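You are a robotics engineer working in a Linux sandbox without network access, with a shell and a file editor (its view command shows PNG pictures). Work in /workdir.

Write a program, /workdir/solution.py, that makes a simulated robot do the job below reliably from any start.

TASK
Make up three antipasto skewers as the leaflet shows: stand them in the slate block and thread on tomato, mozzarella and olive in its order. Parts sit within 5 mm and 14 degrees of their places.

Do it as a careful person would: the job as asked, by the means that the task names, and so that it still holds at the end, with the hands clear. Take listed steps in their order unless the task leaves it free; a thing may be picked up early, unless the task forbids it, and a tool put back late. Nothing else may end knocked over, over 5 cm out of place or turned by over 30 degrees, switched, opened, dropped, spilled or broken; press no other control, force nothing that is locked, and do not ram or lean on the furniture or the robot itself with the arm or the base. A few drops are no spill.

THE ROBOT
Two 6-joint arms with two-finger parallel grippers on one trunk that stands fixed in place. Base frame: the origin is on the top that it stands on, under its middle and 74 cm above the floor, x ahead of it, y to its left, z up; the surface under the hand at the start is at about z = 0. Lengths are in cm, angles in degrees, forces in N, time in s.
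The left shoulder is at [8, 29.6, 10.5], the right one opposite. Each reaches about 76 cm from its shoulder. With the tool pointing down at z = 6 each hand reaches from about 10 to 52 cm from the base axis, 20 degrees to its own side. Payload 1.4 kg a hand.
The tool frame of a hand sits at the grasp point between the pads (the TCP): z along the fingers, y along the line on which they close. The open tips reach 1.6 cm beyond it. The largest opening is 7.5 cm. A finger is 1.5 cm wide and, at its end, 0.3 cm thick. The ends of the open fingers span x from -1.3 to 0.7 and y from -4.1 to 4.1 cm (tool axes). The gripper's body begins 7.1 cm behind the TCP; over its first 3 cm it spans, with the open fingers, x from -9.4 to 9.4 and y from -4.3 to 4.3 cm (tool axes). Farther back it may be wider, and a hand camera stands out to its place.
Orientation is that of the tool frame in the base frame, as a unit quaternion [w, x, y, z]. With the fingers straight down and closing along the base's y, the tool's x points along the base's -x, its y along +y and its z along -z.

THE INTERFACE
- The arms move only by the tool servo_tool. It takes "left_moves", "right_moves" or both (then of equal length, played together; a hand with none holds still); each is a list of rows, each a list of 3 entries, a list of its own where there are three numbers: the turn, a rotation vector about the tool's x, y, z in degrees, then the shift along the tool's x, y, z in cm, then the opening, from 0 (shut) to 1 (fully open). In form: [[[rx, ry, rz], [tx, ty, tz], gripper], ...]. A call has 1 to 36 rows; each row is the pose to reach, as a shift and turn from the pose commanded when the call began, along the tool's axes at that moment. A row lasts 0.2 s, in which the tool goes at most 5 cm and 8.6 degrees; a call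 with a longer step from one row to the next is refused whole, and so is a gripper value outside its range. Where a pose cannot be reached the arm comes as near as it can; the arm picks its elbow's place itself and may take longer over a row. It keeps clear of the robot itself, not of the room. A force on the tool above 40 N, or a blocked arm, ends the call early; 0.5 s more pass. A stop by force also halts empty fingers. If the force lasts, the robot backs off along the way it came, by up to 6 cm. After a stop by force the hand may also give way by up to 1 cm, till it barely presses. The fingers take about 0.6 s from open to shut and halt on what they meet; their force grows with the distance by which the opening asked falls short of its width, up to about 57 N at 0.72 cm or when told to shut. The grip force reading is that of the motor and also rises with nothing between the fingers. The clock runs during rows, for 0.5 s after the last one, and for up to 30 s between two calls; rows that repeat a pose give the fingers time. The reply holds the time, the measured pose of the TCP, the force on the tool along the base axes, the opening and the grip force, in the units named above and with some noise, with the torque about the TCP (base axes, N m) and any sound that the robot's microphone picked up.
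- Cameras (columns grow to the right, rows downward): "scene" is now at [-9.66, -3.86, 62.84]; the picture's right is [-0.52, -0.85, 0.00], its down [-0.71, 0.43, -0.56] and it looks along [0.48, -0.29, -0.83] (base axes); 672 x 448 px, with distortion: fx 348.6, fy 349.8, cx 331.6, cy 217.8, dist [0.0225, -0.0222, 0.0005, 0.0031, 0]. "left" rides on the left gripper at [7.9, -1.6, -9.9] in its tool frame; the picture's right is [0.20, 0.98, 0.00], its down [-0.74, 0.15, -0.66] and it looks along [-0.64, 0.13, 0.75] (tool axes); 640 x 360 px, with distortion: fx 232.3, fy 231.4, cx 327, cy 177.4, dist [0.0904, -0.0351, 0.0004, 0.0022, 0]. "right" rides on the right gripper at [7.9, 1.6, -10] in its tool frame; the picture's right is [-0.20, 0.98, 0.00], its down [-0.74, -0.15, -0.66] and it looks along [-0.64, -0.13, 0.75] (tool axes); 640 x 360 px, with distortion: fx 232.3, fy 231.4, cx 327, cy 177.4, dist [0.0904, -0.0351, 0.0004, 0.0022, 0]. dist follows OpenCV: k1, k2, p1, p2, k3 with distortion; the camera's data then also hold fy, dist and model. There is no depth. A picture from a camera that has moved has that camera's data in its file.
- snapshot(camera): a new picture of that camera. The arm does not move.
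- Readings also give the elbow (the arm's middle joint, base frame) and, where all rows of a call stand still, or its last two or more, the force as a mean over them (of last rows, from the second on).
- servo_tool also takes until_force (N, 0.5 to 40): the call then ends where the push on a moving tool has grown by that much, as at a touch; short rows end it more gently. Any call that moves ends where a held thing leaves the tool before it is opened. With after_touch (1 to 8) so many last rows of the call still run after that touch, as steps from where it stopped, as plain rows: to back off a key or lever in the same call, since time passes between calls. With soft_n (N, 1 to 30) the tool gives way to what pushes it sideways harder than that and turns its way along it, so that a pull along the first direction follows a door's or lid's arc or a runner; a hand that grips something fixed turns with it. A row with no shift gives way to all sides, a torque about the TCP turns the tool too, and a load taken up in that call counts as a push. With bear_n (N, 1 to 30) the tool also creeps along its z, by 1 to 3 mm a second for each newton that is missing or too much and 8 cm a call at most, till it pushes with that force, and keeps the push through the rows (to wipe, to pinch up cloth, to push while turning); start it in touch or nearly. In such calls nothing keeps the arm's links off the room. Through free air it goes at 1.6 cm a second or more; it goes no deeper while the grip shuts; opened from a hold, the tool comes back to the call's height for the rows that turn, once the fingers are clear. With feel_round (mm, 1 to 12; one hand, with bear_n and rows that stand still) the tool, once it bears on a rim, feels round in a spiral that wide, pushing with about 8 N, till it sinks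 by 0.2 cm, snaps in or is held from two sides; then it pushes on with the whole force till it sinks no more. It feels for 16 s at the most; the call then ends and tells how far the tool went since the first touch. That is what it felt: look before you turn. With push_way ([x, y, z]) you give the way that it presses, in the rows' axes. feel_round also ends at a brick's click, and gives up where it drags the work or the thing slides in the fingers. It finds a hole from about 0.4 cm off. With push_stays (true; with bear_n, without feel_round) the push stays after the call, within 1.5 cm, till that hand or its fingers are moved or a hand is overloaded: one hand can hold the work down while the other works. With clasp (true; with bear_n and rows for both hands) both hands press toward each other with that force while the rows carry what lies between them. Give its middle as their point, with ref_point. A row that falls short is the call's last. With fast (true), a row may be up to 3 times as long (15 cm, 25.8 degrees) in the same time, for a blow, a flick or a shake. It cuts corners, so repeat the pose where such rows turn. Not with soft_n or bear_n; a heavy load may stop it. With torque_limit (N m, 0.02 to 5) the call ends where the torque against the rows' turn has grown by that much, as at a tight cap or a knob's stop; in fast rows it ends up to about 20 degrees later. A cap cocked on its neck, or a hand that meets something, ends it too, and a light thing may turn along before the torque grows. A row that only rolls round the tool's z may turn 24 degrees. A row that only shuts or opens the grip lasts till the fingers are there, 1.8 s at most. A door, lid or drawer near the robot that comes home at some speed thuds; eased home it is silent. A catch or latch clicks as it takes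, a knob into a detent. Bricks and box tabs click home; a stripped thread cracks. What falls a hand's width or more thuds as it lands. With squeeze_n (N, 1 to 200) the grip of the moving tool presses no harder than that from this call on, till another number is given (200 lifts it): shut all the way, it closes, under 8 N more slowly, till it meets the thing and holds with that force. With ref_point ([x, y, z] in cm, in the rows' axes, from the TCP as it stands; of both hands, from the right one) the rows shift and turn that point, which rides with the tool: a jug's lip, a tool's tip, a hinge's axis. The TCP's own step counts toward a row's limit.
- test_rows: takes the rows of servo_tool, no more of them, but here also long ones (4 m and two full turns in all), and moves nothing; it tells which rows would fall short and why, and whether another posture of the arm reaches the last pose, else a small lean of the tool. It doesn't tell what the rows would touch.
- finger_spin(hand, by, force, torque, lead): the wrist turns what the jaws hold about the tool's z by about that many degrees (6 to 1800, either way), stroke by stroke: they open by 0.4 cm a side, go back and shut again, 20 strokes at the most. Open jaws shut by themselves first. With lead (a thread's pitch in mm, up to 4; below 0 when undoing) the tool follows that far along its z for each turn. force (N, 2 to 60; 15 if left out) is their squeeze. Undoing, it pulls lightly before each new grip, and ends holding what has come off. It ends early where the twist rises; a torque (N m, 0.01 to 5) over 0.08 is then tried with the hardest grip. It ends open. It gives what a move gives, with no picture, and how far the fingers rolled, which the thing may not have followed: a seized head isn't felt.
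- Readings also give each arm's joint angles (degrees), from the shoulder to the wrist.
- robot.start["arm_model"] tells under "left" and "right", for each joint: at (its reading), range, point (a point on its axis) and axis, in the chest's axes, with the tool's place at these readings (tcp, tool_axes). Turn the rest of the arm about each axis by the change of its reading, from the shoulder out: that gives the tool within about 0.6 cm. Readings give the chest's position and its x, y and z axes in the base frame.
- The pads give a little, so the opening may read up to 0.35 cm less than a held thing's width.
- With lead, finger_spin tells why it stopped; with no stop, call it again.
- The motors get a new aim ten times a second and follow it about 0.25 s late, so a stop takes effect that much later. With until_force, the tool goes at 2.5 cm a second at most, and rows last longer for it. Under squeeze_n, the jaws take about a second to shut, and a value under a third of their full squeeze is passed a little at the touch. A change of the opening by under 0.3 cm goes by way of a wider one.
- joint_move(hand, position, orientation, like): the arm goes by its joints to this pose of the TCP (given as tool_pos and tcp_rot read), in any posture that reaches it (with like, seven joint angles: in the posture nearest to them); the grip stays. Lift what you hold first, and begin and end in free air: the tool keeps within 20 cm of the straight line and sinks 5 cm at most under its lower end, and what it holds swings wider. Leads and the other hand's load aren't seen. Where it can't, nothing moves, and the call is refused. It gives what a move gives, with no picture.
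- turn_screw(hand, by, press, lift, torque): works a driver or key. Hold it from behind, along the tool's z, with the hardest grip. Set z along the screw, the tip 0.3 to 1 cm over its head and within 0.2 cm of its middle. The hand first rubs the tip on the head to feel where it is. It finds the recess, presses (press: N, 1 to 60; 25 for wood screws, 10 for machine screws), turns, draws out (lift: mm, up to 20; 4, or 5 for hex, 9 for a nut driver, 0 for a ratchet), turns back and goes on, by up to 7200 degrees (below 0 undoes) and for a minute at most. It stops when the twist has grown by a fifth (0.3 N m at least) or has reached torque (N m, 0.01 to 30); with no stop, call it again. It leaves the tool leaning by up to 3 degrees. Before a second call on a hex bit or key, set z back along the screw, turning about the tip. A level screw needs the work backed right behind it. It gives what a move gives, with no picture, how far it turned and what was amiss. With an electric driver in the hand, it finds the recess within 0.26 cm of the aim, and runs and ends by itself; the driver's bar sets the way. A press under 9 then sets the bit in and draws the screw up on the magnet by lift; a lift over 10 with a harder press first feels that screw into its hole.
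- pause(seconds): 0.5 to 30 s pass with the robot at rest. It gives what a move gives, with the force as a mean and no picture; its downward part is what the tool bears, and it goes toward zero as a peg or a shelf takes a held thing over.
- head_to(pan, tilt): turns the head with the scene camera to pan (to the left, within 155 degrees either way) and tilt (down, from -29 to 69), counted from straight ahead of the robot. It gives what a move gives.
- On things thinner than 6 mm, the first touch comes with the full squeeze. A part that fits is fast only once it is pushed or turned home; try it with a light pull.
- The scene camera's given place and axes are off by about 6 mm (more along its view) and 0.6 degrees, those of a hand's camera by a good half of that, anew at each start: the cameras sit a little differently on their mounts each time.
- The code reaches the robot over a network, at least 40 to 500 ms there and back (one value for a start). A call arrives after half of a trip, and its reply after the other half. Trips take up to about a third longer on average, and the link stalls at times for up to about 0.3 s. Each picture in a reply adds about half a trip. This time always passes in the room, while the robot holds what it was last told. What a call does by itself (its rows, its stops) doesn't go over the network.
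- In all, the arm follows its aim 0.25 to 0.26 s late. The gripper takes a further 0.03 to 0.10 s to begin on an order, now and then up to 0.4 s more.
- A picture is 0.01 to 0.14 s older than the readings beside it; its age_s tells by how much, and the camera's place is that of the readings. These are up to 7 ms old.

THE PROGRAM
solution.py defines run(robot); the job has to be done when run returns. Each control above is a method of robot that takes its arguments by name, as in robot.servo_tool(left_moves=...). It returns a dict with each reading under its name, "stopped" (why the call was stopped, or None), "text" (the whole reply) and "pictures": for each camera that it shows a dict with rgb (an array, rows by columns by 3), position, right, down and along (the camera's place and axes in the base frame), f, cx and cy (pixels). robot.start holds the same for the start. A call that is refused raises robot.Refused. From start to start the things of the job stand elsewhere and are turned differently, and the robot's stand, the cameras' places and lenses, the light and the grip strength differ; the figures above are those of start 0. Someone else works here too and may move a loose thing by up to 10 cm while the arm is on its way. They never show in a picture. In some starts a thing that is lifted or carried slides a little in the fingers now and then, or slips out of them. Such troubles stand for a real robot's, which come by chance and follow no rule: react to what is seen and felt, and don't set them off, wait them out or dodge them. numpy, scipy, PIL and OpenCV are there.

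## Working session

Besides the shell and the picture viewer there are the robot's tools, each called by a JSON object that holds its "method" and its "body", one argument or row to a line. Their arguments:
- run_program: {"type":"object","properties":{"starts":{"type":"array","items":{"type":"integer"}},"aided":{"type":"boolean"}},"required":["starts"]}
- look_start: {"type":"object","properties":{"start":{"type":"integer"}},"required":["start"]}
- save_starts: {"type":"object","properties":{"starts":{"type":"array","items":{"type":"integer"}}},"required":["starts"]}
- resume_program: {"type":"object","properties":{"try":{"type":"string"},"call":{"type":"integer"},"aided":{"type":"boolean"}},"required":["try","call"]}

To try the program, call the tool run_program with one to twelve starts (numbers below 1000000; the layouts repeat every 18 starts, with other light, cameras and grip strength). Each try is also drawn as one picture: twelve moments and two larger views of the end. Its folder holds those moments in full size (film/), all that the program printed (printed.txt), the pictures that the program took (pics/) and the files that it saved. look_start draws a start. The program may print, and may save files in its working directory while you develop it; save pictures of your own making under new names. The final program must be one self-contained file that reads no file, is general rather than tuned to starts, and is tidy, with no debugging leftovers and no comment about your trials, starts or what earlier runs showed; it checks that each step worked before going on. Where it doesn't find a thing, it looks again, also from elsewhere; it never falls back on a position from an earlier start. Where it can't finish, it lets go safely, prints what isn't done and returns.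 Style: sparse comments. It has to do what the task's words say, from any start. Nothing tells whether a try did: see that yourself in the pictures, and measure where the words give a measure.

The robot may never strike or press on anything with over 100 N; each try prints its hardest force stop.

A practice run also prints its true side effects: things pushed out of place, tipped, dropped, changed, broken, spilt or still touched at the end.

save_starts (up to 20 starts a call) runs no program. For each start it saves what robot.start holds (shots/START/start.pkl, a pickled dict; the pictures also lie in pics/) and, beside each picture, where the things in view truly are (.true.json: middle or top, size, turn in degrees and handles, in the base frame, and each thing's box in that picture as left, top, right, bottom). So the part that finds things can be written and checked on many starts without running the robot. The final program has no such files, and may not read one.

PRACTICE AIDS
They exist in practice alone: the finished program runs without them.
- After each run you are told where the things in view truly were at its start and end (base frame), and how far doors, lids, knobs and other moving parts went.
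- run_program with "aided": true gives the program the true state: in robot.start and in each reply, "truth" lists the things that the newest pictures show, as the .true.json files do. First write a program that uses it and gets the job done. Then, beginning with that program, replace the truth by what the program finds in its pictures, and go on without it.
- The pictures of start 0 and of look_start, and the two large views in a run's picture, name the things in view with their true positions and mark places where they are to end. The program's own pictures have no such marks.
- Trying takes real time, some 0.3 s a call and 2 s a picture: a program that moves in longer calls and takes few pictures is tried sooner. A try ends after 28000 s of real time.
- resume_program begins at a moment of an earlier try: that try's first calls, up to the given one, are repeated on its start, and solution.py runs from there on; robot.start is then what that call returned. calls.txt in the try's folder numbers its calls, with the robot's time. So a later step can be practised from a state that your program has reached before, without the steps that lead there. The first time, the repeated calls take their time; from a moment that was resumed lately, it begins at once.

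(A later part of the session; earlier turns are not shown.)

View /workdir/tmp/a.png

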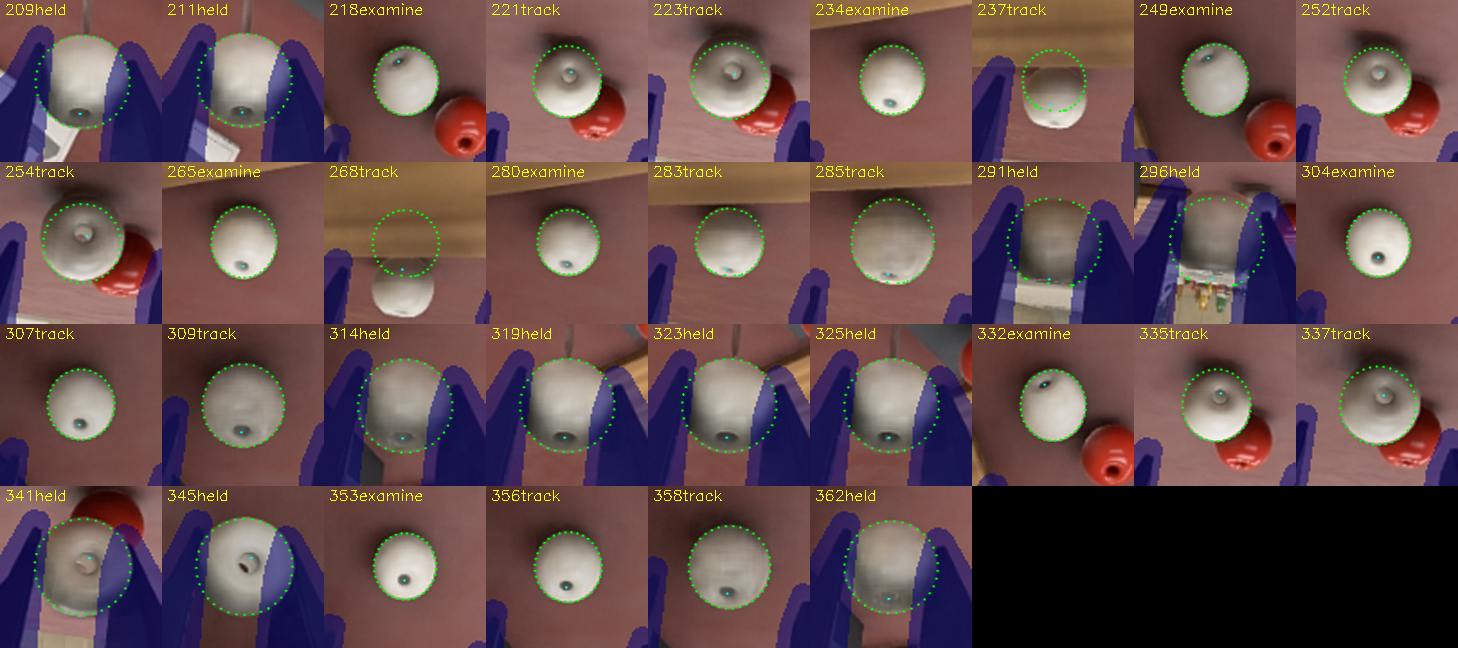

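```bash
cd /workdir && wc -l dev/*.py && cat dev/p1_math.py dev/p2_view.py
```

```text
    44 dev/base.py
     3 dev/build.py
    19 dev/cam.py
    23 dev/e1.py
    18 dev/e2.py
    28 dev/e3.py
    31 dev/e4.py
    29 dev/kin.py
    14 dev/mont.py
   120 dev/p1_math.py
   207 dev/p2_view.py
   205 dev/p3_find.py
   225 dev/p4_arm.py
   277 dev/p5_world.py
    94 dev/p6_eye.py
   590 dev/p7_job.py
    49 dev/x1.py
    65 dev/x2.py
    16 dev/x3.py
     7 dev/x4.py
    28 dev/x5.py
    55 dev/xbase.py
  2147 total
"""Stands three skewers in the slate block and threads tomato, mozzarella and olive on them.

The head camera maps the table. The hand camera, located by the slate's outline, guides every
grasp and insertion, since the arm's own readings are some millimetres and degrees off.
Lengths are in cm, angles in degrees.
"""
import contextlib
import copy
import itertools

import cv2
import numpy as np
from scipy import ndimage
from scipy.optimize import least_squares
from scipy.spatial.transform import Rotation

UP = np.array([0.0, 0.0, 1.0])
DOWN = np.diag([-1.0, 1.0, -1.0])


def norm(v):
    return np.linalg.norm(v, axis=-1)


def unit(v):
    v = np.asarray(v, float)
    return v / np.maximum(norm(v), 1e-9)[..., None]


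def wrap(a, period=360.0):
    return (a + period / 2) % period - period / 2


def heading(v):
    return np.degrees(np.arctan2(v[..., 1], v[..., 0]))


def angle(a, b):
    return np.degrees(np.arccos(np.clip(np.sum(unit(a) * unit(b), -1), -1, 1)))


def about(axis, a):
    a = np.radians(np.asarray(a, float))
    M = np.zeros(a.shape + (3, 3))
    i, j = (axis + 1) % 3, (axis + 2) % 3
    M[..., axis, axis] = 1
    M[..., i, i] = M[..., j, j] = np.cos(a)
    M[..., j, i] = np.sin(a)
    M[..., i, j] = -np.sin(a)
    return M


def turn(v):
    return cv2.Rodrigues(np.radians(np.asarray(v, float)))[0]


def turn_of(R):
    return np.degrees(Rotation.from_matrix(R).as_rotvec())


def swing(a, b):
    """The shortest rotation that takes direction a to direction b."""
    return turn(unit(np.cross(a, b)) * angle(a, b))


def attitude(yaw, pitch):
    """Fingers down, leaning by pitch toward the heading yaw, away from the hand camera."""
    return about(2, yaw) @ about(1, -np.asarray(pitch, float)) @ DOWN


def across(axis):
    a = unit(np.cross(axis, UP if abs(axis[2]) < 0.9 else [1.0, 0.0, 0.0]))
    return a, np.cross(axis, a)


def ring(centre, radius, n, axis=UP):
    """Points on a circle and their tangents."""
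    a, b = across(axis)
    t = np.linspace(0, 2 * np.pi, n, endpoint=False)[:, None]
    return centre + radius * (np.cos(t) * a + np.sin(t) * b), np.cos(t) * b - np.sin(t) * a


def line(a, b, n):
    a, b = np.asarray(a, float), np.asarray(b, float)
    t = ((np.arange(n) + 0.5) / n)[:, None]
    return a + t * (b - a), np.tile(unit(b - a), (n, 1))


def joined(parts):
    return tuple(np.concatenate(p) for p in zip(*parts))


class Pose:
    def __init__(self, p, R):
        self.p, self.R = np.array(p, float), np.array(R, float)

    @staticmethod
    def flat(x, y, yaw):
        return Pose([x, y, 0.0], about(2, yaw))

    def __call__(self, points):
        return np.asarray(points, float) @ self.R.T + self.p

    def __matmul__(self, other):
        return Pose(self(other.p), self.R @ other.R)

    def local(self, points):
        return (np.asarray(points, float) - self.p) @ self.R

    def inv(self):
        return Pose(-self.p @ self.R, self.R.T)

    def shifted(self, by):
        return Pose(self.p + by, self.R)

    def nudged(self, x):
        return Pose(self.p + x[:3], turn(x[3:6]) @ self.R)

    def plan(self):
        return np.array([self.p[0], self.p[1], heading(self.R[:, 0])])


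# ---------------------------------------------------------------- pictures

class View:
    def __init__(self, pic):
        self.rgb = np.asarray(pic["rgb"], np.float32)
        self.smooth = cv2.GaussianBlur(400 * (self.rgb / 255) ** 2.2, (0, 0), 0.7)
        self.size = np.array(self.rgb.shape[1::-1])
        self.f = np.array([pic["f"], pic.get("fy", pic["f"])])
        self.centre = np.array([pic["cx"], pic["cy"]])
        self.dist = np.array(pic.get("dist", np.zeros(5)), float)
        u, _, vt = np.linalg.svd(np.array([pic["right"], pic["down"], pic["along"]], float).T)
        self.pose = Pose(pic["position"], u @ vt)
        self.hidden = np.zeros(self.rgb.shape[:2], np.uint8)
        self.colour, self.sides, self.weight = np.zeros(3), None, 0.5
        self.classify()

    def classify(self):
        """Sorts pixels by colour, with greys as the white balance and the table as the exposure."""
        log = np.log(cv2.GaussianBlur(self.rgb, (0, 0), 0.8) + 8)
        rg, gb, light = log[..., 0] - log[..., 1], log[..., 1] - log[..., 2], log.max(2)
        grey = (np.abs(rg - 0.03) < 0.15) & (np.abs(gb - 0.01) < 0.13) & (light > 4.0)
        if grey.sum() > 500:
            rg, gb = rg - np.median(rg[grey]), gb - np.median(gb[grey])
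        table = (rg > 0.25) & (rg < 0.75) & (gb < 0.16)
        light = light - np.median(light[table] if table.sum() > 500 else light)
        plain = (rg < 0.17) & (gb < 0.22)
        self.is_ = {
            "tomato": (rg > 0.72) & (rg + 0.5 * light + 0.5 * gb > 0.95),
            "olive": (rg < 0.06) & (gb > 0.42),
            "mozzarella": plain & (light > -0.1),
            "skewer": (rg > 0.05) & (rg < 0.65) & (gb > 0.2),
            "white": plain & (gb < 0.15) & (light > 0.1),
            "slate": plain & (light < 0.1),
            "wood": (rg > 0.08) & (rg < 0.45) & (gb > 0.2) & (light > 0.1),
            "table": (rg > 0.2) & (rg < 0.8) & (gb < 0.2),
        }
        self.may_be = {"tomato": rg > 0.68, "olive": (rg < 0.12) & (gb > 0.25), "skewer": self.is_["skewer"],
                       "mozzarella": (rg < 0.25) & (gb < 0.3) & (light > -0.5)}

    def at(self, pose):
        view = copy.copy(self)
        view.pose = pose
        return view

    def unmasked(self):
        view = copy.copy(self)
        view.hidden = np.zeros_like(self.hidden)
        return view

    def seeking(self, kind, uv):
        """A copy that favours the rim of a thing of this kind, seen at these pixels, over its shading."""
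        view = copy.copy(self)
        view.sides = self.may_be[kind].astype(np.float32), self.is_[kind].astype(np.float32)
        if kind != "skewer":
            view.colour = unit(np.median(unit(self.sample(uv)), 0))
        return view

    def without(self, rods=(), hulls=()):
        """A copy in which these rods (end, end, radius) and convex bodies count as hidden."""
        view = copy.copy(self)
        view.hidden = self.hidden.copy()
        for a, b, r in rods:
            ends = np.array([a, b])
            if np.all(self.pose.local(ends)[:, 2] > r + 0.5) and angle(ends - self.pose.p, self.pose.R[:, 2]).min() < 70:
                view.hide(np.concatenate([ring(c, r, 10, unit(c - self.pose.p))[0] for c in ends]), 1)
        for points in hulls:
            view.hide(points, 3)
        return view

    def share(self, uv, *colours):
        """How many of these pixels, as far as they are shown, have one of the colours."""
        uv = uv[self.shows(uv, 0)].round().astype(int)
        return np.any([self.is_[c][uv[:, 1], uv[:, 0]] for c in colours], 0).sum() / max(len(uv), 1)

    def project(self, points):
        q = self.pose.local(points)
        z = np.maximum(q[..., 2], 0.05)
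        x, y = q[..., 0] / z, q[..., 1] / z
        r2 = np.minimum(x * x + y * y, 2.6)
        k1, k2, p1, p2, k3 = self.dist
        g = 1 + r2 * (k1 + r2 * (k2 + r2 * k3))
        xc, yc = np.clip(x, -2, 2), np.clip(y, -2, 2)
        u = x * g + 2 * p1 * xc * yc + p2 * (r2 + 2 * xc * xc)
        v = y * g + p1 * (r2 + 2 * yc * yc) + 2 * p2 * xc * yc
        return np.stack([u, v], -1) * self.f + self.centre

    def ray(self, uv):
        uv = np.asarray(uv, float)
        n = cv2.undistortPoints(((uv - self.centre) / self.f).reshape(-1, 1, 2), np.eye(3), self.dist)
        d = np.c_[n.reshape(-1, 2), np.ones(len(n))] @ self.pose.R.T
        return unit(d).reshape(uv.shape[:-1] + (3,))

    def on_level(self, uv, z):
        d = self.ray(uv)
        return self.pose.p + d * (z - self.pose.p[2]) / np.minimum(d[..., 2:], -1e-3)

    def sample(self, uv, image=None):
        image = self.smooth if image is None else image
        uv = np.asarray(uv, np.float32)
        flat = np.clip(uv.reshape(-1, 2), -9, 2000)
        pad = np.zeros((-len(flat) % 512, 2), np.float32)
        grid = np.concatenate([flat, pad]).reshape(-1, 512, 2)
        out = cv2.remap(image, grid, None, cv2.INTER_LINEAR, borderMode=cv2.BORDER_REPLICATE)
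        return out.reshape((-1,) + image.shape[2:])[:len(flat)].reshape(uv.shape[:-1] + image.shape[2:])

    def shows(self, uv, border=3):
        inside = np.all((uv > border) & (uv < self.size - 1 - border), -1)
        return inside & (self.sample(uv, self.hidden) == 0)

    def hide(self, points, grow=0):
        points = np.asarray(points, float)
        points = points[self.pose.local(points)[:, 2] > 0.5]
        if len(points) < 2:
            return
        hull = cv2.convexHull(np.clip(self.project(points), -3000, 3000).round().astype(np.int32))
        cv2.fillConvexPoly(self.hidden, hull, 255)
        if grow:
            cv2.polylines(self.hidden, [hull], True, 255, 2 * grow + 1)

    def outline(self, points, tangents):
        uv = self.project(points)
        t = unit(self.project(points + 0.01 * tangents) - uv)
        return uv, np.stack([t[:, 1], -t[:, 0]], -1)


def find_edges(view, uv, normal, reach):
    """Offset along each normal to the colour edge next to it, and that edge's strength."""
    t = np.arange(-reach - 1.0, reach + 5.01, 0.5)
    n = 4 * reach + 1
    along = normal[:, ::-1] * [1, -1]
    spots = uv[:, None] + t[:, None] * normal[:, None]
    profile = sum(view.sample(spots + s * along[:, None]) for s in (-0.8, 0, 0.8)) / 3
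    food = view.colour.any()
    if food:
        profile = 400 * (profile / 400) ** 0.8
    change = profile[:, 2:] - profile[:, :-2]
    # Before a background of another hue, a change of brightness alone may be only shading.
    other_hue = np.clip(norm(np.cross(unit(profile[:, n + 2:n + 4].mean(1)), view.colour)) / 0.15 - 0.8, 0, 1)
    change -= 0.6 * (other_hue[:, None] * (change @ view.colour))[..., None] * view.colour
    slope = norm(change) / (profile[:, 1:-1].mean((1, 2))[:, None] + 8) * (1.25 if food else 1)
    peaks = slope[:, 1:-1] * ((slope[:, 1:-1] >= slope[:, :-2]) & (slope[:, 1:-1] >= slope[:, 2:]))
    t, spots, strength = t[2:n + 2], spots[:, 2:n + 2], peaks[:, :n]
    if view.sides:
        depths = ((1.5, 1), (2.5, 1), (4, 0.8), (6, 0.6))[:4 if food else 2]
        inner = np.max([w * view.sample(spots - s * normal[:, None], view.sides[0]) for s, w in depths], 0)
        outer = view.sample(spots + 2.5 * normal[:, None], view.sides[1])
        strength = strength * (0.15 + 0.85 * inner) * (1 - 0.9 * outer)
    score = strength * np.exp(-0.5 * (t / reach) ** 2)
    if food:
        score /= np.hypot(1, np.max([peaks[:, j:j + n] for j in range(2, 9)], 0) / 0.15)
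    k, rows = score.argmax(1), np.arange(len(uv))
    a, b, c = (slope[rows, k + j] for j in range(3))
    return t[k] + 0.25 * np.clip((a - c) / np.minimum(a - 2 * b + c, -1e-9), -1, 1), strength[rows, k]


class Fit:
    """Moves the parameters x till outline(x), pixels and normals, lies on edges in the view.

    The prior has the given mean and spread, a covariance or a list of deviations."""

    def __init__(self, view, outline, mean, spread, reaches=(6, 4, 3, 2, 2), start=None):
        mean, spread = np.array(mean, float), np.array(spread, float)
        self.cov = spread if spread.ndim == 2 else np.diag(spread ** 2)
        prior = np.linalg.inv(self.cov)
        self.x = x = np.array(mean if start is None else start, float)
        self.seen = self.count = self.share = self.merit = self.surprise = 0
        for reach in reaches:
            uv, normal = outline(x)
            seen = view.shows(uv)
            if seen.sum() < 6:
                return
            J = np.stack([np.sum((outline(x + 1e-3 * e)[0] - uv) * normal, 1) / 1e-3
                          for e in np.eye(len(x))], 1)[seen]
            offset, strength = find_edges(view, uv[seen], normal[seen], reach)
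            trust = np.clip(strength / 0.04 - 0.6, 0, 1)
            step = np.zeros(len(x))
            for scale in np.geomspace(reach, max(reach / 5, 0.5), 5):
                w = trust / (1 + ((offset - J @ step) / scale) ** 2) ** 2 / 0.4 ** 2
                H = J.T @ (w[:, None] * J) + prior
                step = np.linalg.solve(H, J.T @ (w * offset) + prior @ (mean - x))
            x += step
        self.seen, self.count = int(seen.sum()), int(np.sum((np.abs(offset - J @ step) < 0.9) & (trust > 0.3)))
        self.share = self.count / self.seen
        self.merit = self.count * self.share
        self.cov = np.linalg.inv(H)
        self.surprise = float(np.sqrt((x - mean) @ prior @ (x - mean)))


def block_edges(size, eye, step=0.5):
    """Visible edges of a box that stands on the origin, seen from eye."""
    half = np.array(size[:2]) / 2
    corners = half * np.array([[1, 1], [-1, 1], [-1, -1], [1, -1]])
    parts = []
    for a, b in zip(corners, np.roll(corners, -1, 0)):
        n = round(norm(b - a) / step)
        facing = np.dot(eye[:2] - a, unit(a + b)) / max(eye[2], 1.0)
        if not 0 < facing < 0.15:
            parts.append(line([*a, size[2]], [*b, size[2]], n))
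        if facing > 0.15:
            parts.append(line([*a, 0], [*b, 0], n // 2))
    return joined(parts)


def box_corners(lo, hi):
    return np.array(list(itertools.product(*zip(lo, hi))), float)
```

```bash
cd /workdir && cat dev/p4_arm.py
```

```text
# ---------------------------------------------------------------- the arms

UPPER_ARM, FOREARM, WRIST, ELBOW_KINK = 26.4, 25.22, 7.4, 13.76
TCP_OFFSET = np.array([4.4, 0.0, 16.64])
# Finger sections in the tool frame: z, x of the back edge, x of the front edge, thickness.
FINGER = ((1.6, -0.7, 0.7, 0.3), (0.9, -1.3, 0.7, 0.4), (0.0, -2.0, 0.7, 0.55), (-1.1, -2.8, 0.8, 0.8),
          (-2.5, -3.9, 0.8, 1.3), (-4.0, -5.3, 0.9, 1.9), (-5.3, -7.0, 0.9, 2.3), (-6.3, -9.4, 1.0, 2.4))
FULL_OPENING = 7.5
# Joint friction is repeatable if each joint always arrives from the same side, over this much.
RUN_UP = np.array([1.1, 1.7, 1.7, -1.7, -1.8, 1.7])
# What is calibrated: joint offsets, sag, the camera's shift and turn on its mount, backlash.
CAL_SPREAD = np.array([0.7, 1, 1.5, 1.5, 3, 4] + [0.5] * 3 + [0.25] * 3 + [0.35] * 3 + [0.12] * 6)


def forward(q, base):
    """TCP position, tool rotation and the points shoulder, elbow, wrist and hand pivot."""
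    q = np.asarray(q, float)
    Z = about(2, q[..., 0])
    shoulder = base + 2 * Z[..., 0]
    elbow = shoulder + UPPER_ARM * (Z @ about(1, q[..., 1]))[..., 2]
    wrist = elbow + FOREARM * (Z @ about(1, q[..., 1] + q[..., 2] - ELBOW_KINK))[..., 2]
    A = Z @ about(1, q[..., 1:4].sum(-1) - 180)
    pivot = wrist - WRIST * A[..., 2]
    R = A @ about(0, q[..., 4]) @ DOWN @ about(2, q[..., 5])
    return pivot + R @ TCP_OFFSET, R, (shoulder, elbow, wrist, pivot)


def inverse(p, R, base):
    """Joint angles for a tool pose; out of reach, the elbow comes out straight."""
    pivot = p - R @ TCP_OFFSET - base
    q1 = heading(pivot)
    L = np.swapaxes(about(2, q1), -1, -2) @ R
    lean = np.arctan2(L[..., 0, 2], -L[..., 2, 2])
    q5 = np.degrees(np.arcsin(np.clip(L[..., 1, 2], -1, 1)))
    r = norm(pivot[..., :2]) - 2 - WRIST * np.sin(lean)
    h = pivot[..., 2] + WRIST * np.cos(lean)
    bend = np.arccos(np.clip((r * r + h * h - UPPER_ARM ** 2 - FOREARM ** 2) / (2 * UPPER_ARM * FOREARM), -1, 1))
    q2 = np.degrees(np.arctan2(r, h) - np.arctan2(FOREARM * np.sin(bend), UPPER_ARM + FOREARM * np.cos(bend)))
    q3 = np.degrees(bend) + ELBOW_KINK
    M = np.swapaxes(about(1, -np.degrees(lean)) @ about(0, q5) @ DOWN, -1, -2) @ L
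    return np.stack([q1, q2, q3, 180 - np.degrees(lean) - q2 - q3, q5, heading(M[..., 0])], -1)


def joint_error(q, cal):
    """True joint angles less the read ones: offsets, backlash, and sag under gravity."""
    error = np.broadcast_to(cal[:6] + cal[15:21], np.shape(q)).copy()
    hand = np.sin(np.radians(q[..., 1:4].sum(-1)))
    error[..., 1] += cal[6] * (np.sin(np.radians(q[..., 1])) + 0.5 * hand)
    error[..., 2] += cal[7] * hand
    error[..., 3] += cal[8] * hand
    return error


class Arm:
    def __init__(self, robot, side):
        self.robot, self.side = robot, side
        start = robot.start
        model = start["arm_model"][side]
        self.base = np.round(start["chest position"], 1) + [*model["point"][0][:2], model["point"][1][2]]
        low, high = model["range"][0]
        first = sorted(np.array([low, high]) * model["axis"][0][2])
        self.low = np.array([first[0] + 5, -80, 21, -82, -80, -113])
        self.high = np.array([first[1] - 5, 110, 168, 85, 80, 113])
        self.read(start)
        self.aim = Pose(*forward(self.q, self.base)[:2])
        self.opening = self.width
        self.mount = self.aim.inv() @ View(start["pictures"][side]).pose
        self.cal = np.zeros(len(CAL_SPREAD))
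        self.lag = 0.2 * RUN_UP
        self.load = np.zeros((0, 4))
        self.synced = True

    def read(self, reply):
        w, x, y, z = reply[self.side + "_tcp_rot"]
        R = Rotation.from_quat([x, y, z, w]).as_matrix()
        self.q = inverse(np.array(reply[self.side + "_tool_pos"], float), R, self.base)
        self.width = reply[self.side + "_gripper_width"]
        self.force = np.array(reply[self.side + "_wrist_force"], float)

    def tool(self, q=None, cal=None):
        q, cal = self.q if q is None else q, self.cal if cal is None else cal
        return Pose(*forward(q + joint_error(q, cal), self.base)[:2])

    def eye(self, cal=None):
        return self.mount.nudged((self.cal if cal is None else cal)[9:15])

    def solve(self, p, R):
        true = inverse(np.asarray(p, float), R, self.base)
        return true - joint_error(true - self.cal[:6], self.cal)

    def reach(self, p, R):
        """Like solve, but the tool leans outward as far as the wrist or the reach makes it."""
        for _ in range(40):
            q = self.solve(p, R)
            if q[3] < self.high[3] + 1.5 and q[2] > self.low[2] - 3:
                break
            R = turn(about(2, q[0]) @ [0, -1.5, 0]) @ R
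        return np.clip(q, self.low - 3, self.high + 1.5)

    def allows(self, q):
        return np.all((q >= self.low) & (q <= self.high), -1)

    def hand_balls(self, width, laden):
        """Rows of x, y, z, radius and the room wanted around each ball, in the tool frame."""
        balls = []
        for z, back, front, thick in FINGER:
            r = thick / 2
            for x in np.linspace(back + r, front - r, 2 + int((front - back) / 2.2)):
                z_in = min(z, 1.6 - r) if z > -6 else z - 0.9
                balls += [(x, s * (width / 2 + r), z_in, r, 0.3 + 0.12 * (1.6 - z)) for s in (-1, 1)]
        balls += [(x, y, -7.9, 1.2, 1.0) for x in np.linspace(-8.2, -0.2, 5) for y in (-3.1, -1, 1, 3.1)]
        balls += [(-4.4, 0, z, 3.3, 1.5) for z in (-11, -14)]
        lens = self.mount.p - 0.8 * self.mount.R[:, 2]
        balls += [(*lens, 1.8, 1.2)] + [(x, lens[1] * x / 8, -11.6, 0.8, 1.2) for x in (0, 2, 4, 6)]
        return np.array(balls + [(*b, 0.8) for b in self.load if laden])

    def body(self, q, width, laden=True):
        """Balls that cover the arm at the joint angles q: centres, radii, wanted room; the last
        nine are the arm's links."""
        q = np.atleast_2d(q)
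        p, R, (shoulder, elbow, wrist, pivot) = forward(q + joint_error(q, self.cal), self.base)
        hand = self.hand_balls(width, laden)
        links = [pivot, wrist] + [wrist + t * (elbow - wrist) + UP for t in (0.25, 0.5, 0.75)]
        links += [elbow + t * (shoulder - elbow) for t in (0, 0.25, 0.5, 0.75)]
        centres = np.concatenate([np.einsum("nij,mj->nmi", R, hand[:, :3]) + p[:, None], np.stack(links, 1)], 1)
        return (centres, np.r_[hand[:, 3], 5, 4.5, 4.5, 4.5, 5, 6, 5, 4.2, 4.2],
                np.r_[hand[:, 4], [2.0] * 9], (shoulder, elbow))

    def rods(self):
        centres, radii, _, _ = self.body(self.q, self.width)
        foot = self.base * [1, 1, 0]
        return [(c, c, r + 0.6) for c, r in zip(centres[0], radii)] + [(foot + 2 * UP, self.base + 2 * UP, 5.0)]

    def plate(self):
        return box_corners([-4.5, -11, 0], [4.5, 11, 0]) + self.base * [1, 1, 0]

    def hide_hand(self, view, tool):
        for s in (-1, 1):
            for sections in (FINGER[:4], FINGER[3:7]):
                view.hide(tool([[x, s * (self.width / 2 + t), z] for z, back, front, thick in sections
                                for x in (back, front + 0.1) for t in (-0.02, thick)]), 3)
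            view.hide(tool(box_corners([-8, s * self.width / 2, -7], [1, s * (self.width / 2 + 2.4), -5.2])), 6)
        view.hide(tool(box_corners([-9, -5, -9], [1.2, 5, -6.3])), 5)

    def rows(self, path, opening):
        p, R, _ = forward(np.array(path), self.base)
        grip = float(np.clip(opening / FULL_OPENING, 0, 1))
        return [[turn_of(self.aim.R.T @ r).tolist(), self.aim.local(x).tolist(), grip] for x, r in zip(p, R)]

    def commanded(self):
        return inverse(self.aim.p, self.aim.R, self.base)

    def play(self, path, opening=None, **options):
        """Runs one row for each set of joint angles; gives the reason if it was stopped."""
        self.opening = self.opening if opening is None else opening
        for k in range(0, len(path), 22):
            part = path[k:k + 22]
            reply = self.robot.servo_tool(**{self.side + "_moves": self.rows(part, self.opening)}, **options)
            self.read(reply)
            self.aim = Pose(*forward(part[-1], self.base)[:2])
            off = Pose(*forward(self.q, self.base)[:2])
            astray = norm(off.p - self.aim.p) > 1.8 or norm(turn_of(off.R.T @ self.aim.R)) > 5
            if reply["stopped"] or astray or "bear_n" in options:
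                self.aim, self.synced = off, False
                return reply["stopped"] or ("fell short" if astray else None)
        return None

    def steps(self, points, pace=4.0, start=None):
        """The joint path through these points, cut into rows of at most pace cm."""
        path = [self.commanded() if start is None else start]
        for q in points:
            fine = np.linspace(path[-1], q, 9)
            p, R, _ = forward(fine, self.base)
            spin = np.degrees(Rotation.from_matrix(np.swapaxes(R[:-1], 1, 2) @ R[1:]).magnitude())
            n = int(np.ceil(8 * max(norm(np.diff(p, axis=0)).max() / pace, spin.max() / 7.5, 1e-3)))
            path += list(np.linspace(path[-1], q, n + 1)[1:])
        return path[1:]

    def glide(self, points, pace=4.0, **options):
        return self.play(self.steps(points, pace), **options)

    def straight(self, by, pace=1.5, **options):
        tool, n = self.tool(self.commanded()), int(np.ceil(norm(by) / pace))
        points = [self.reach(tool.p + t * by, tool.R) for t in np.linspace(0, 1, n + 1)[1:]]
        return self.glide(points, pace + 0.2, **options)

    def grip(self, opening, **options):
        return self.play([self.commanded()] * 2, opening, **options)

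    def sync(self):
        """Makes the robot's commanded pose known again after a stop, by a tiny absolute move."""
        if not self.synced:
            x, y, z, w = Rotation.from_matrix(self.aim.R).as_quat()
            try:
                self.read(self.robot.joint_move(hand=self.side, position=self.aim.p.tolist(),
                                                orientation=[w, x, y, z]))
                self.synced = True
            except self.robot.Refused:
                pass

    def settle(self, pose, point=np.zeros(3), within=0.06, tries=4):
        """Brings the tool to a pose exactly, judged by a point that rides with it."""
        self.sync()
        goal = self.solve(pose.p, pose.R)
        for _ in range(tries):
            q = goal + self.lag
            first = self.steps([q - RUN_UP], 2.5)
            stopped = self.play(first + [q - t * RUN_UP for t in (1, 0.75, 0.5, 0.25, 0)])
            if stopped:
                return stopped
            self.lag = np.clip(self.lag + 0.7 * (goal - self.q), -1.5, 1.5)
            miss = self.tool()(point) - pose(point)
            if norm(miss[:2]) < within and abs(miss[2]) < 0.2:
                break
        return None

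    def look(self):
        view = View(self.robot.snapshot(camera=self.side)["pictures"][self.side])
        read = view.pose @ self.mount.inv()
        self.q = inverse(read.p, read.R, self.base)
        view.pose = self.tool() @ self.eye()
        self.hide_hand(view, self.tool())
        return view
```

```bash
cd /workdir && cat dev/p5_world.py
```

```text
# ---------------------------------------------------------------- what is in the way

WORK_RADIUS = 52.0
HOPELESS = -5.0
GROUNDS = ("table", "skewer", "slate")
HEAD_POST = np.array([0.0, 0, 4]), np.array([-13.0, 0, 60])


class Setback(Exception):
    """A step that did not work."""


def box_distance(points, size):
    d = np.abs(points - [0, 0, size[2] / 2]) - np.array(size) / 2
    return norm(np.maximum(d, 0)) + np.minimum(d.max(-1), 0)


def rod_distance(points, a, b):
    run, d = b - a, points - a
    t = np.clip(np.sum(d * run, -1) / (np.sum(run * run, -1) + 1e-9), 0, 1)
    return norm(d - t[..., None] * run)


def leaflet_distance(points):
    a, _, _, d = LEAFLET_FACE
    front = (points - a) @ unit(np.cross([1.0, 0, 0], d - a))
    back = (points - d) @ unit(np.cross(d - LEAFLET_FOOT[3], [1.0, 0, 0]))
    profile = np.maximum(np.maximum(front, back), points[..., 2] - d[2]) - 0.3
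    side = np.abs(points[..., 0]) - abs(d[0])
    return np.hypot(np.maximum(profile, 0), np.maximum(side, 0)) + np.minimum(np.maximum(profile, side), 0)


class Piece:
    """A piece of food by its centre and bore, or a skewer by its handle's end and its pin."""

    def __init__(self, kind, point, axis=UP, doubt=0.0, on=None):
        self.kind, self.point, self.axis = kind, np.array(point, float), unit(axis)
        self.doubt, self.on = doubt, on
        self.view = self.outline_axis = None
        self.looks = self.failures = 0

    def along(self, distance):
        return self.point + np.multiply.outer(distance, self.axis)

    def seen_from(self, pose):
        return Piece(self.kind, pose.local(self.point), self.axis @ pose.R)

    def edges(self, eye):
        if self.kind == "skewer":
            return handle_edges(self.point, self.axis, eye, max(BLOCKS[self.on][2] - self.point[2], 0) if self.on else 0)
        return food_edges(self.kind, self.point, self.axis, eye)

    def pixels(self, view, scale):
        """The outline in a view, scaled about its middle."""
        rim = view.project(self.edges(view.pose.p)[0])
        return rim.mean(0) + scale * (rim - rim.mean(0))

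    def fitted(self, view, shift, swivel=0.01, slide=0.01, depth=0.01, pivot=None, reaches=(7, 5, 3, 2, 2)):
        """The piece as a view shows it, and the fit. It may have shifted by so much, swivelled about the
        pivot, and slid along its axis and the line of sight; edges may seem a little off all round."""
        pivot = self.point if pivot is None else pivot
        sight = unit(self.point - view.pose.p)
        view = view.seeking(self.kind, self.pixels(view, 0.6))

        def moved(x):
            M = turn(x[3:6])
            return Piece(self.kind, pivot + M @ (self.along(x[6]) - pivot) + x[:3] + x[7] * sight, M @ self.axis, on=self.on)

        def outline(x):
            uv, normal = view.outline(*moved(x).edges(view.pose.p))
            normal *= np.sign(np.sum(normal * (uv - uv.mean(0)), 1))[:, None]
            return uv + x[8] * normal, normal

        blur = 0.01 if self.kind == "skewer" else 0.35
        spread = np.r_[np.broadcast_to(shift, 3), np.broadcast_to(swivel, 3), slide, depth, blur]
        fit = Fit(view, outline, np.zeros(9), spread, reaches)
        return moved(fit.x), fit

    def rods(self):
        if self.kind != "skewer":
            return [(self.point, self.point, max(SHAPES[self.kind][0], SHAPES[self.kind][2]))]
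        return [(self.along(HANDLE_RADIUS), self.along(HANDLE_LENGTH), HANDLE_RADIUS),
                (self.point, self.along(SKEWER_LENGTH), 0.5)]


class Table:
    def __init__(self):
        self.plans, self.pieces, self.rods = {}, [], []

    def pose(self, name):
        return Pose.flat(*self.plans[name])

    def shift(self, move):
        """Moves all that is known but slate and holder, and what stands in them."""
        for name in {"board", "leaflet"} & set(self.plans):
            self.plans[name] = (move @ self.pose(name)).plan()
        for piece in self.pieces:
            if piece.on is None:
                piece.point = move(piece.point)

    def place(self, name, plan):
        """Gives a block a new plan; what stands in it goes along."""
        move = Pose.flat(*plan) @ self.pose(name).inv()
        for piece in self.pieces:
            if piece.on == name:
                piece.point, piece.axis = move(piece.point), move.R @ piece.axis
        self.plans[name] = plan

    def loose(self, kind):
        return [p for p in self.pieces if p.kind == kind and p.on != "slate"]

    def standing(self, point):
        """The skewer in the slate under a point, and what is on it."""
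        return [p for p in self.pieces if p.on == "slate" and norm((p.point - point)[:2]) < 2]

    def hull(self, name):
        if name == "leaflet":
            return self.pose(name)(np.r_[LEAFLET_FACE, LEAFLET_FOOT])
        x, y, z = BLOCKS[name]
        return self.pose(name)(box_corners([-x / 2, -y / 2, 0], [x / 2, y / 2, z]))

    def food_at(self, view, kind, uv):
        """The piece that best explains a blob: standing or lying, on the table or on a block."""
        found = []
        for axis in (UP, *about(2, np.arange(0, 180, 36.0))[:, :, 0]):
            for level in (0.0, BOARD[2], HOLDER[2], SLATE[2]):
                point = view.on_level(uv, level + half_height(kind, axis))
                if any(self.level(p) == level for p in ring(point, 1.5, 8)[0]):
                    piece, fit = Piece(kind, point, axis).fitted(view, [1, 1, 0.2], [0.01, 0.01, 20], reaches=(5, 3, 2, 2))
                    doubt = fit.surprise ** 2 + 2 * (self.level(piece.point) != level) + 2 * (axis[2] == 0)
                    found.append((fit.count - doubt, piece, fit))
            _, piece, fit = max(found, key=lambda f: f[0])
            if kind != "olive" or fit.share > 0.93:
                break
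        inside, outside = piece.pixels(view, 0.6), piece.pixels(view, 1.5)
        if (fit.count >= 14 and fit.share > 0.5 and view.share(inside, kind) > 0.5
                and view.share(outside, kind) < 0.35 and view.share(outside, *GROUNDS) > 0.5):
            gap = view.pose.p - piece.point
            piece.doubt = 0.012 * gap @ gap / max(gap[2], 1) if norm(gap) > 23 else 0.25
            return piece

    def take_stock(self, view, reach):
        """Brings the list of loose food within this reach of the camera up to date with a view."""
        source = view
        view = view.without([rod for p in self.pieces if p.on for rod in p.rods()],
                            [self.hull(name) for name in ("leaflet", "holder") if name in self.plans])
        for kind in SHAPES:
            known = self.loose(kind)
            found = [self.food_at(view, kind, uv) for uv in food_blobs(view, kind, reach)]
            found = [p for p in found if p and norm(p.point - self.pose("slate").p) < WORK_RADIUS]
            for old, new in sorted(itertools.product(known, found), key=lambda k: norm((k[0].point - k[1].point)[:2])):
                gap = old.point - new.point
                if old in known and new in found and norm(gap[:2]) < 1.5 + 1.5 * max(old.doubt, new.doubt):
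                    known.remove(old)
                    found.remove(new)
                    old.view, old.outline_axis = source, new.axis
                    if new.doubt < 1.3 * old.doubt or norm(gap) > 0.5 + 2 * new.doubt:
                        old.point, old.doubt = new.point, new.doubt
            self.pieces += [Piece(kind, p.point, UP, p.doubt) for p in found]
            for piece in known:
                spot = piece.pixels(view, 0.7)
                if (norm(piece.point - view.pose.p) < reach and view.shows(spot).all()
                        and view.share(spot, *GROUNDS) - view.share(spot, kind) > 0.75):
                    self.pieces.remove(piece)

    def level(self, point):
        """Height of the surface at a place."""
        for name, size in BLOCKS.items():
            if name in self.plans and np.all(np.abs(self.pose(name).local(point)[:2]) < np.array(size[:2]) / 2):
                return size[2]
        return 0.0

    def distance(self, points, skip=()):
        near = points[..., 2].copy()
        for name, size in BLOCKS.items():
            if name in self.plans:
                near = np.minimum(near, box_distance(self.pose(name).local(points), size))
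        if "leaflet" in self.plans:
            near = np.minimum(near, leaflet_distance(self.pose("leaflet").local(points)) - 0.7)
        for a, b, r in self.rods + [rod for p in self.pieces if p not in skip for rod in p.rods()]:
            near = np.minimum(near, rod_distance(points, a, b) - r)
        return near


class Mover:
    """Plans and runs an arm's moves among the things on the table."""

    def __init__(self, arm, other, table):
        self.arm, self.other, self.table = arm, other, table
        self.random = np.random.default_rng(0)

    def room(self, q, width=None, skip=()):
        """For each set of joint angles, the least clearance as a share of the wanted one: of the
        hand as it is, or of the empty hand with this opening."""
        arm = self.arm
        centres, radii, wanted, (shoulder, elbow) = arm.body(q, width or max(arm.opening, arm.width), laden=not width)
        near = np.minimum(self.table.distance(centres, skip), rod_distance(centres, *HEAD_POST) - 2.5)
        near = np.minimum(near, rod_distance(centres, np.zeros(3), 6 * UP) - 5.4)
        balls, sizes, _, _ = self.other.body(self.other.q, self.other.width)
        hand = balls[0, :-9]
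        for ball, size in [*zip(balls[0, -9:], sizes[-9:]), *zip(hand[::5], sizes[:-9:5] + 2.5)]:
            near = np.minimum(near, norm(centres - ball) - size)
        own = np.minimum(rod_distance(centres, arm.base * [1, 1, 0], arm.base) - 4.5,
                         rod_distance(centres, shoulder[:, None], elbow[:, None]) - 3.5)
        own = np.minimum(own, box_distance(centres - arm.base * [1, 1, 0], (7.5, 20.5, 1.6)))
        near[:, :-8] = np.minimum(near, own)[:, :-8]
        return np.where(arm.allows(np.atleast_2d(q)), 0, -9) + ((near - radii) / wanted).min(1)

    def raised(self, q, by):
        tool = self.arm.tool(q)
        return np.clip(self.arm.reach(tool.p + by * UP, tool.R), self.arm.low, self.arm.high)

    def detours(self, start, goal):
        yield []
        step = self.arm.tool(goal).p[2] - self.arm.tool(start).p[2]
        for h in (2, 5, 9, 14, 20):
            first, last = self.raised(start, h + max(step, 0)), self.raised(goal, h + max(-step, 0))
            yield from ([first], [last], [first, last])
        for k in range(260):
            points = [self.raised(q, self.random.uniform(0, 16)) for q in (start, goal)]
            points.insert(1, self.raised((start + goal) / 2, self.random.uniform(5, 25)))
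            spread = np.outer([0.3, 1, 0.3], [10, 15, 15, 15, 15, 15]) * (0.5 + k / 130)
            yield list(np.clip(points + self.random.normal(0, spread), self.arm.low + 1, self.arm.high - 1))

    def route(self, goal, skip=()):
        """Points of a way to the goal that nowhere comes closer to things than its ends have to."""
        arm = self.arm
        start = np.clip(arm.commanded(), arm.low, arm.high)
        best, found = -0.5, None
        for k, points in enumerate(self.detours(start, goal)):
            path = np.array([start] + arm.steps(points + [goal], 1.3, start))
            room = self.room(np.clip(path, arm.low, arm.high), skip=skip)
            gone = np.r_[0, np.cumsum(norm(np.diff(forward(path, arm.base)[0], axis=0)))]
            wanted = np.minimum(np.minimum(room[0] + gone / 10, room[-1] + (gone[-1] - gone) / 10), 2)
            margin = ((room - wanted) / np.maximum(wanted, 0.6)).min()
            if margin > best:
                best, found = margin, points + [goal]
            if best > -0.15 - k / 1000:
                break
        return found

    def choose(self, R, worth, *stations):
        """Of these attitudes the worthiest, by its index, in which the tool gets to its place at each
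        station in turn without the robot meeting itself. None if there is none."""
        arm = self.arm
        for _ in range(16):
            k = worth.argmax()
            if worth[k] < HOPELESS:
                break
            first, *rest = (arm.solve(places[k], R[k]) for places in stations)
            way = self.route(first)
            if way is not None:
                way = arm.steps(way)
                way = way[::-max(len(way) // 12, 1)][::-1] + [q + t * RUN_UP for q in rest for t in (-1, 0.7)]
                text = arm.robot.test_rows(**{arm.side + "_moves": arm.rows(way, arm.opening)})["text"]
                if "fall short" not in text:
                    return k
                note("    test", text)
            like = Rotation.from_matrix(R @ R[k].T).magnitude() / 0.3 + norm(stations[0] - stations[0][k]) / 10
            worth = worth - 0.6 * np.exp(-like ** 2)
            worth[k] = 2 * HOPELESS
        return None

    def travel(self, goal, skip=()):
        arm = self.arm
        points = self.route(goal, skip)
        if points is None:
            raise Setback("no free way for the arm")
        arm.sync()
        path = []
        for q in points:
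            path += arm.steps([q], 3.0, path[-1] if path else None) + [q]
        stopped = arm.play(path)
        if stopped:
            raise Setback("the arm was stopped on its way: " + stopped)
```

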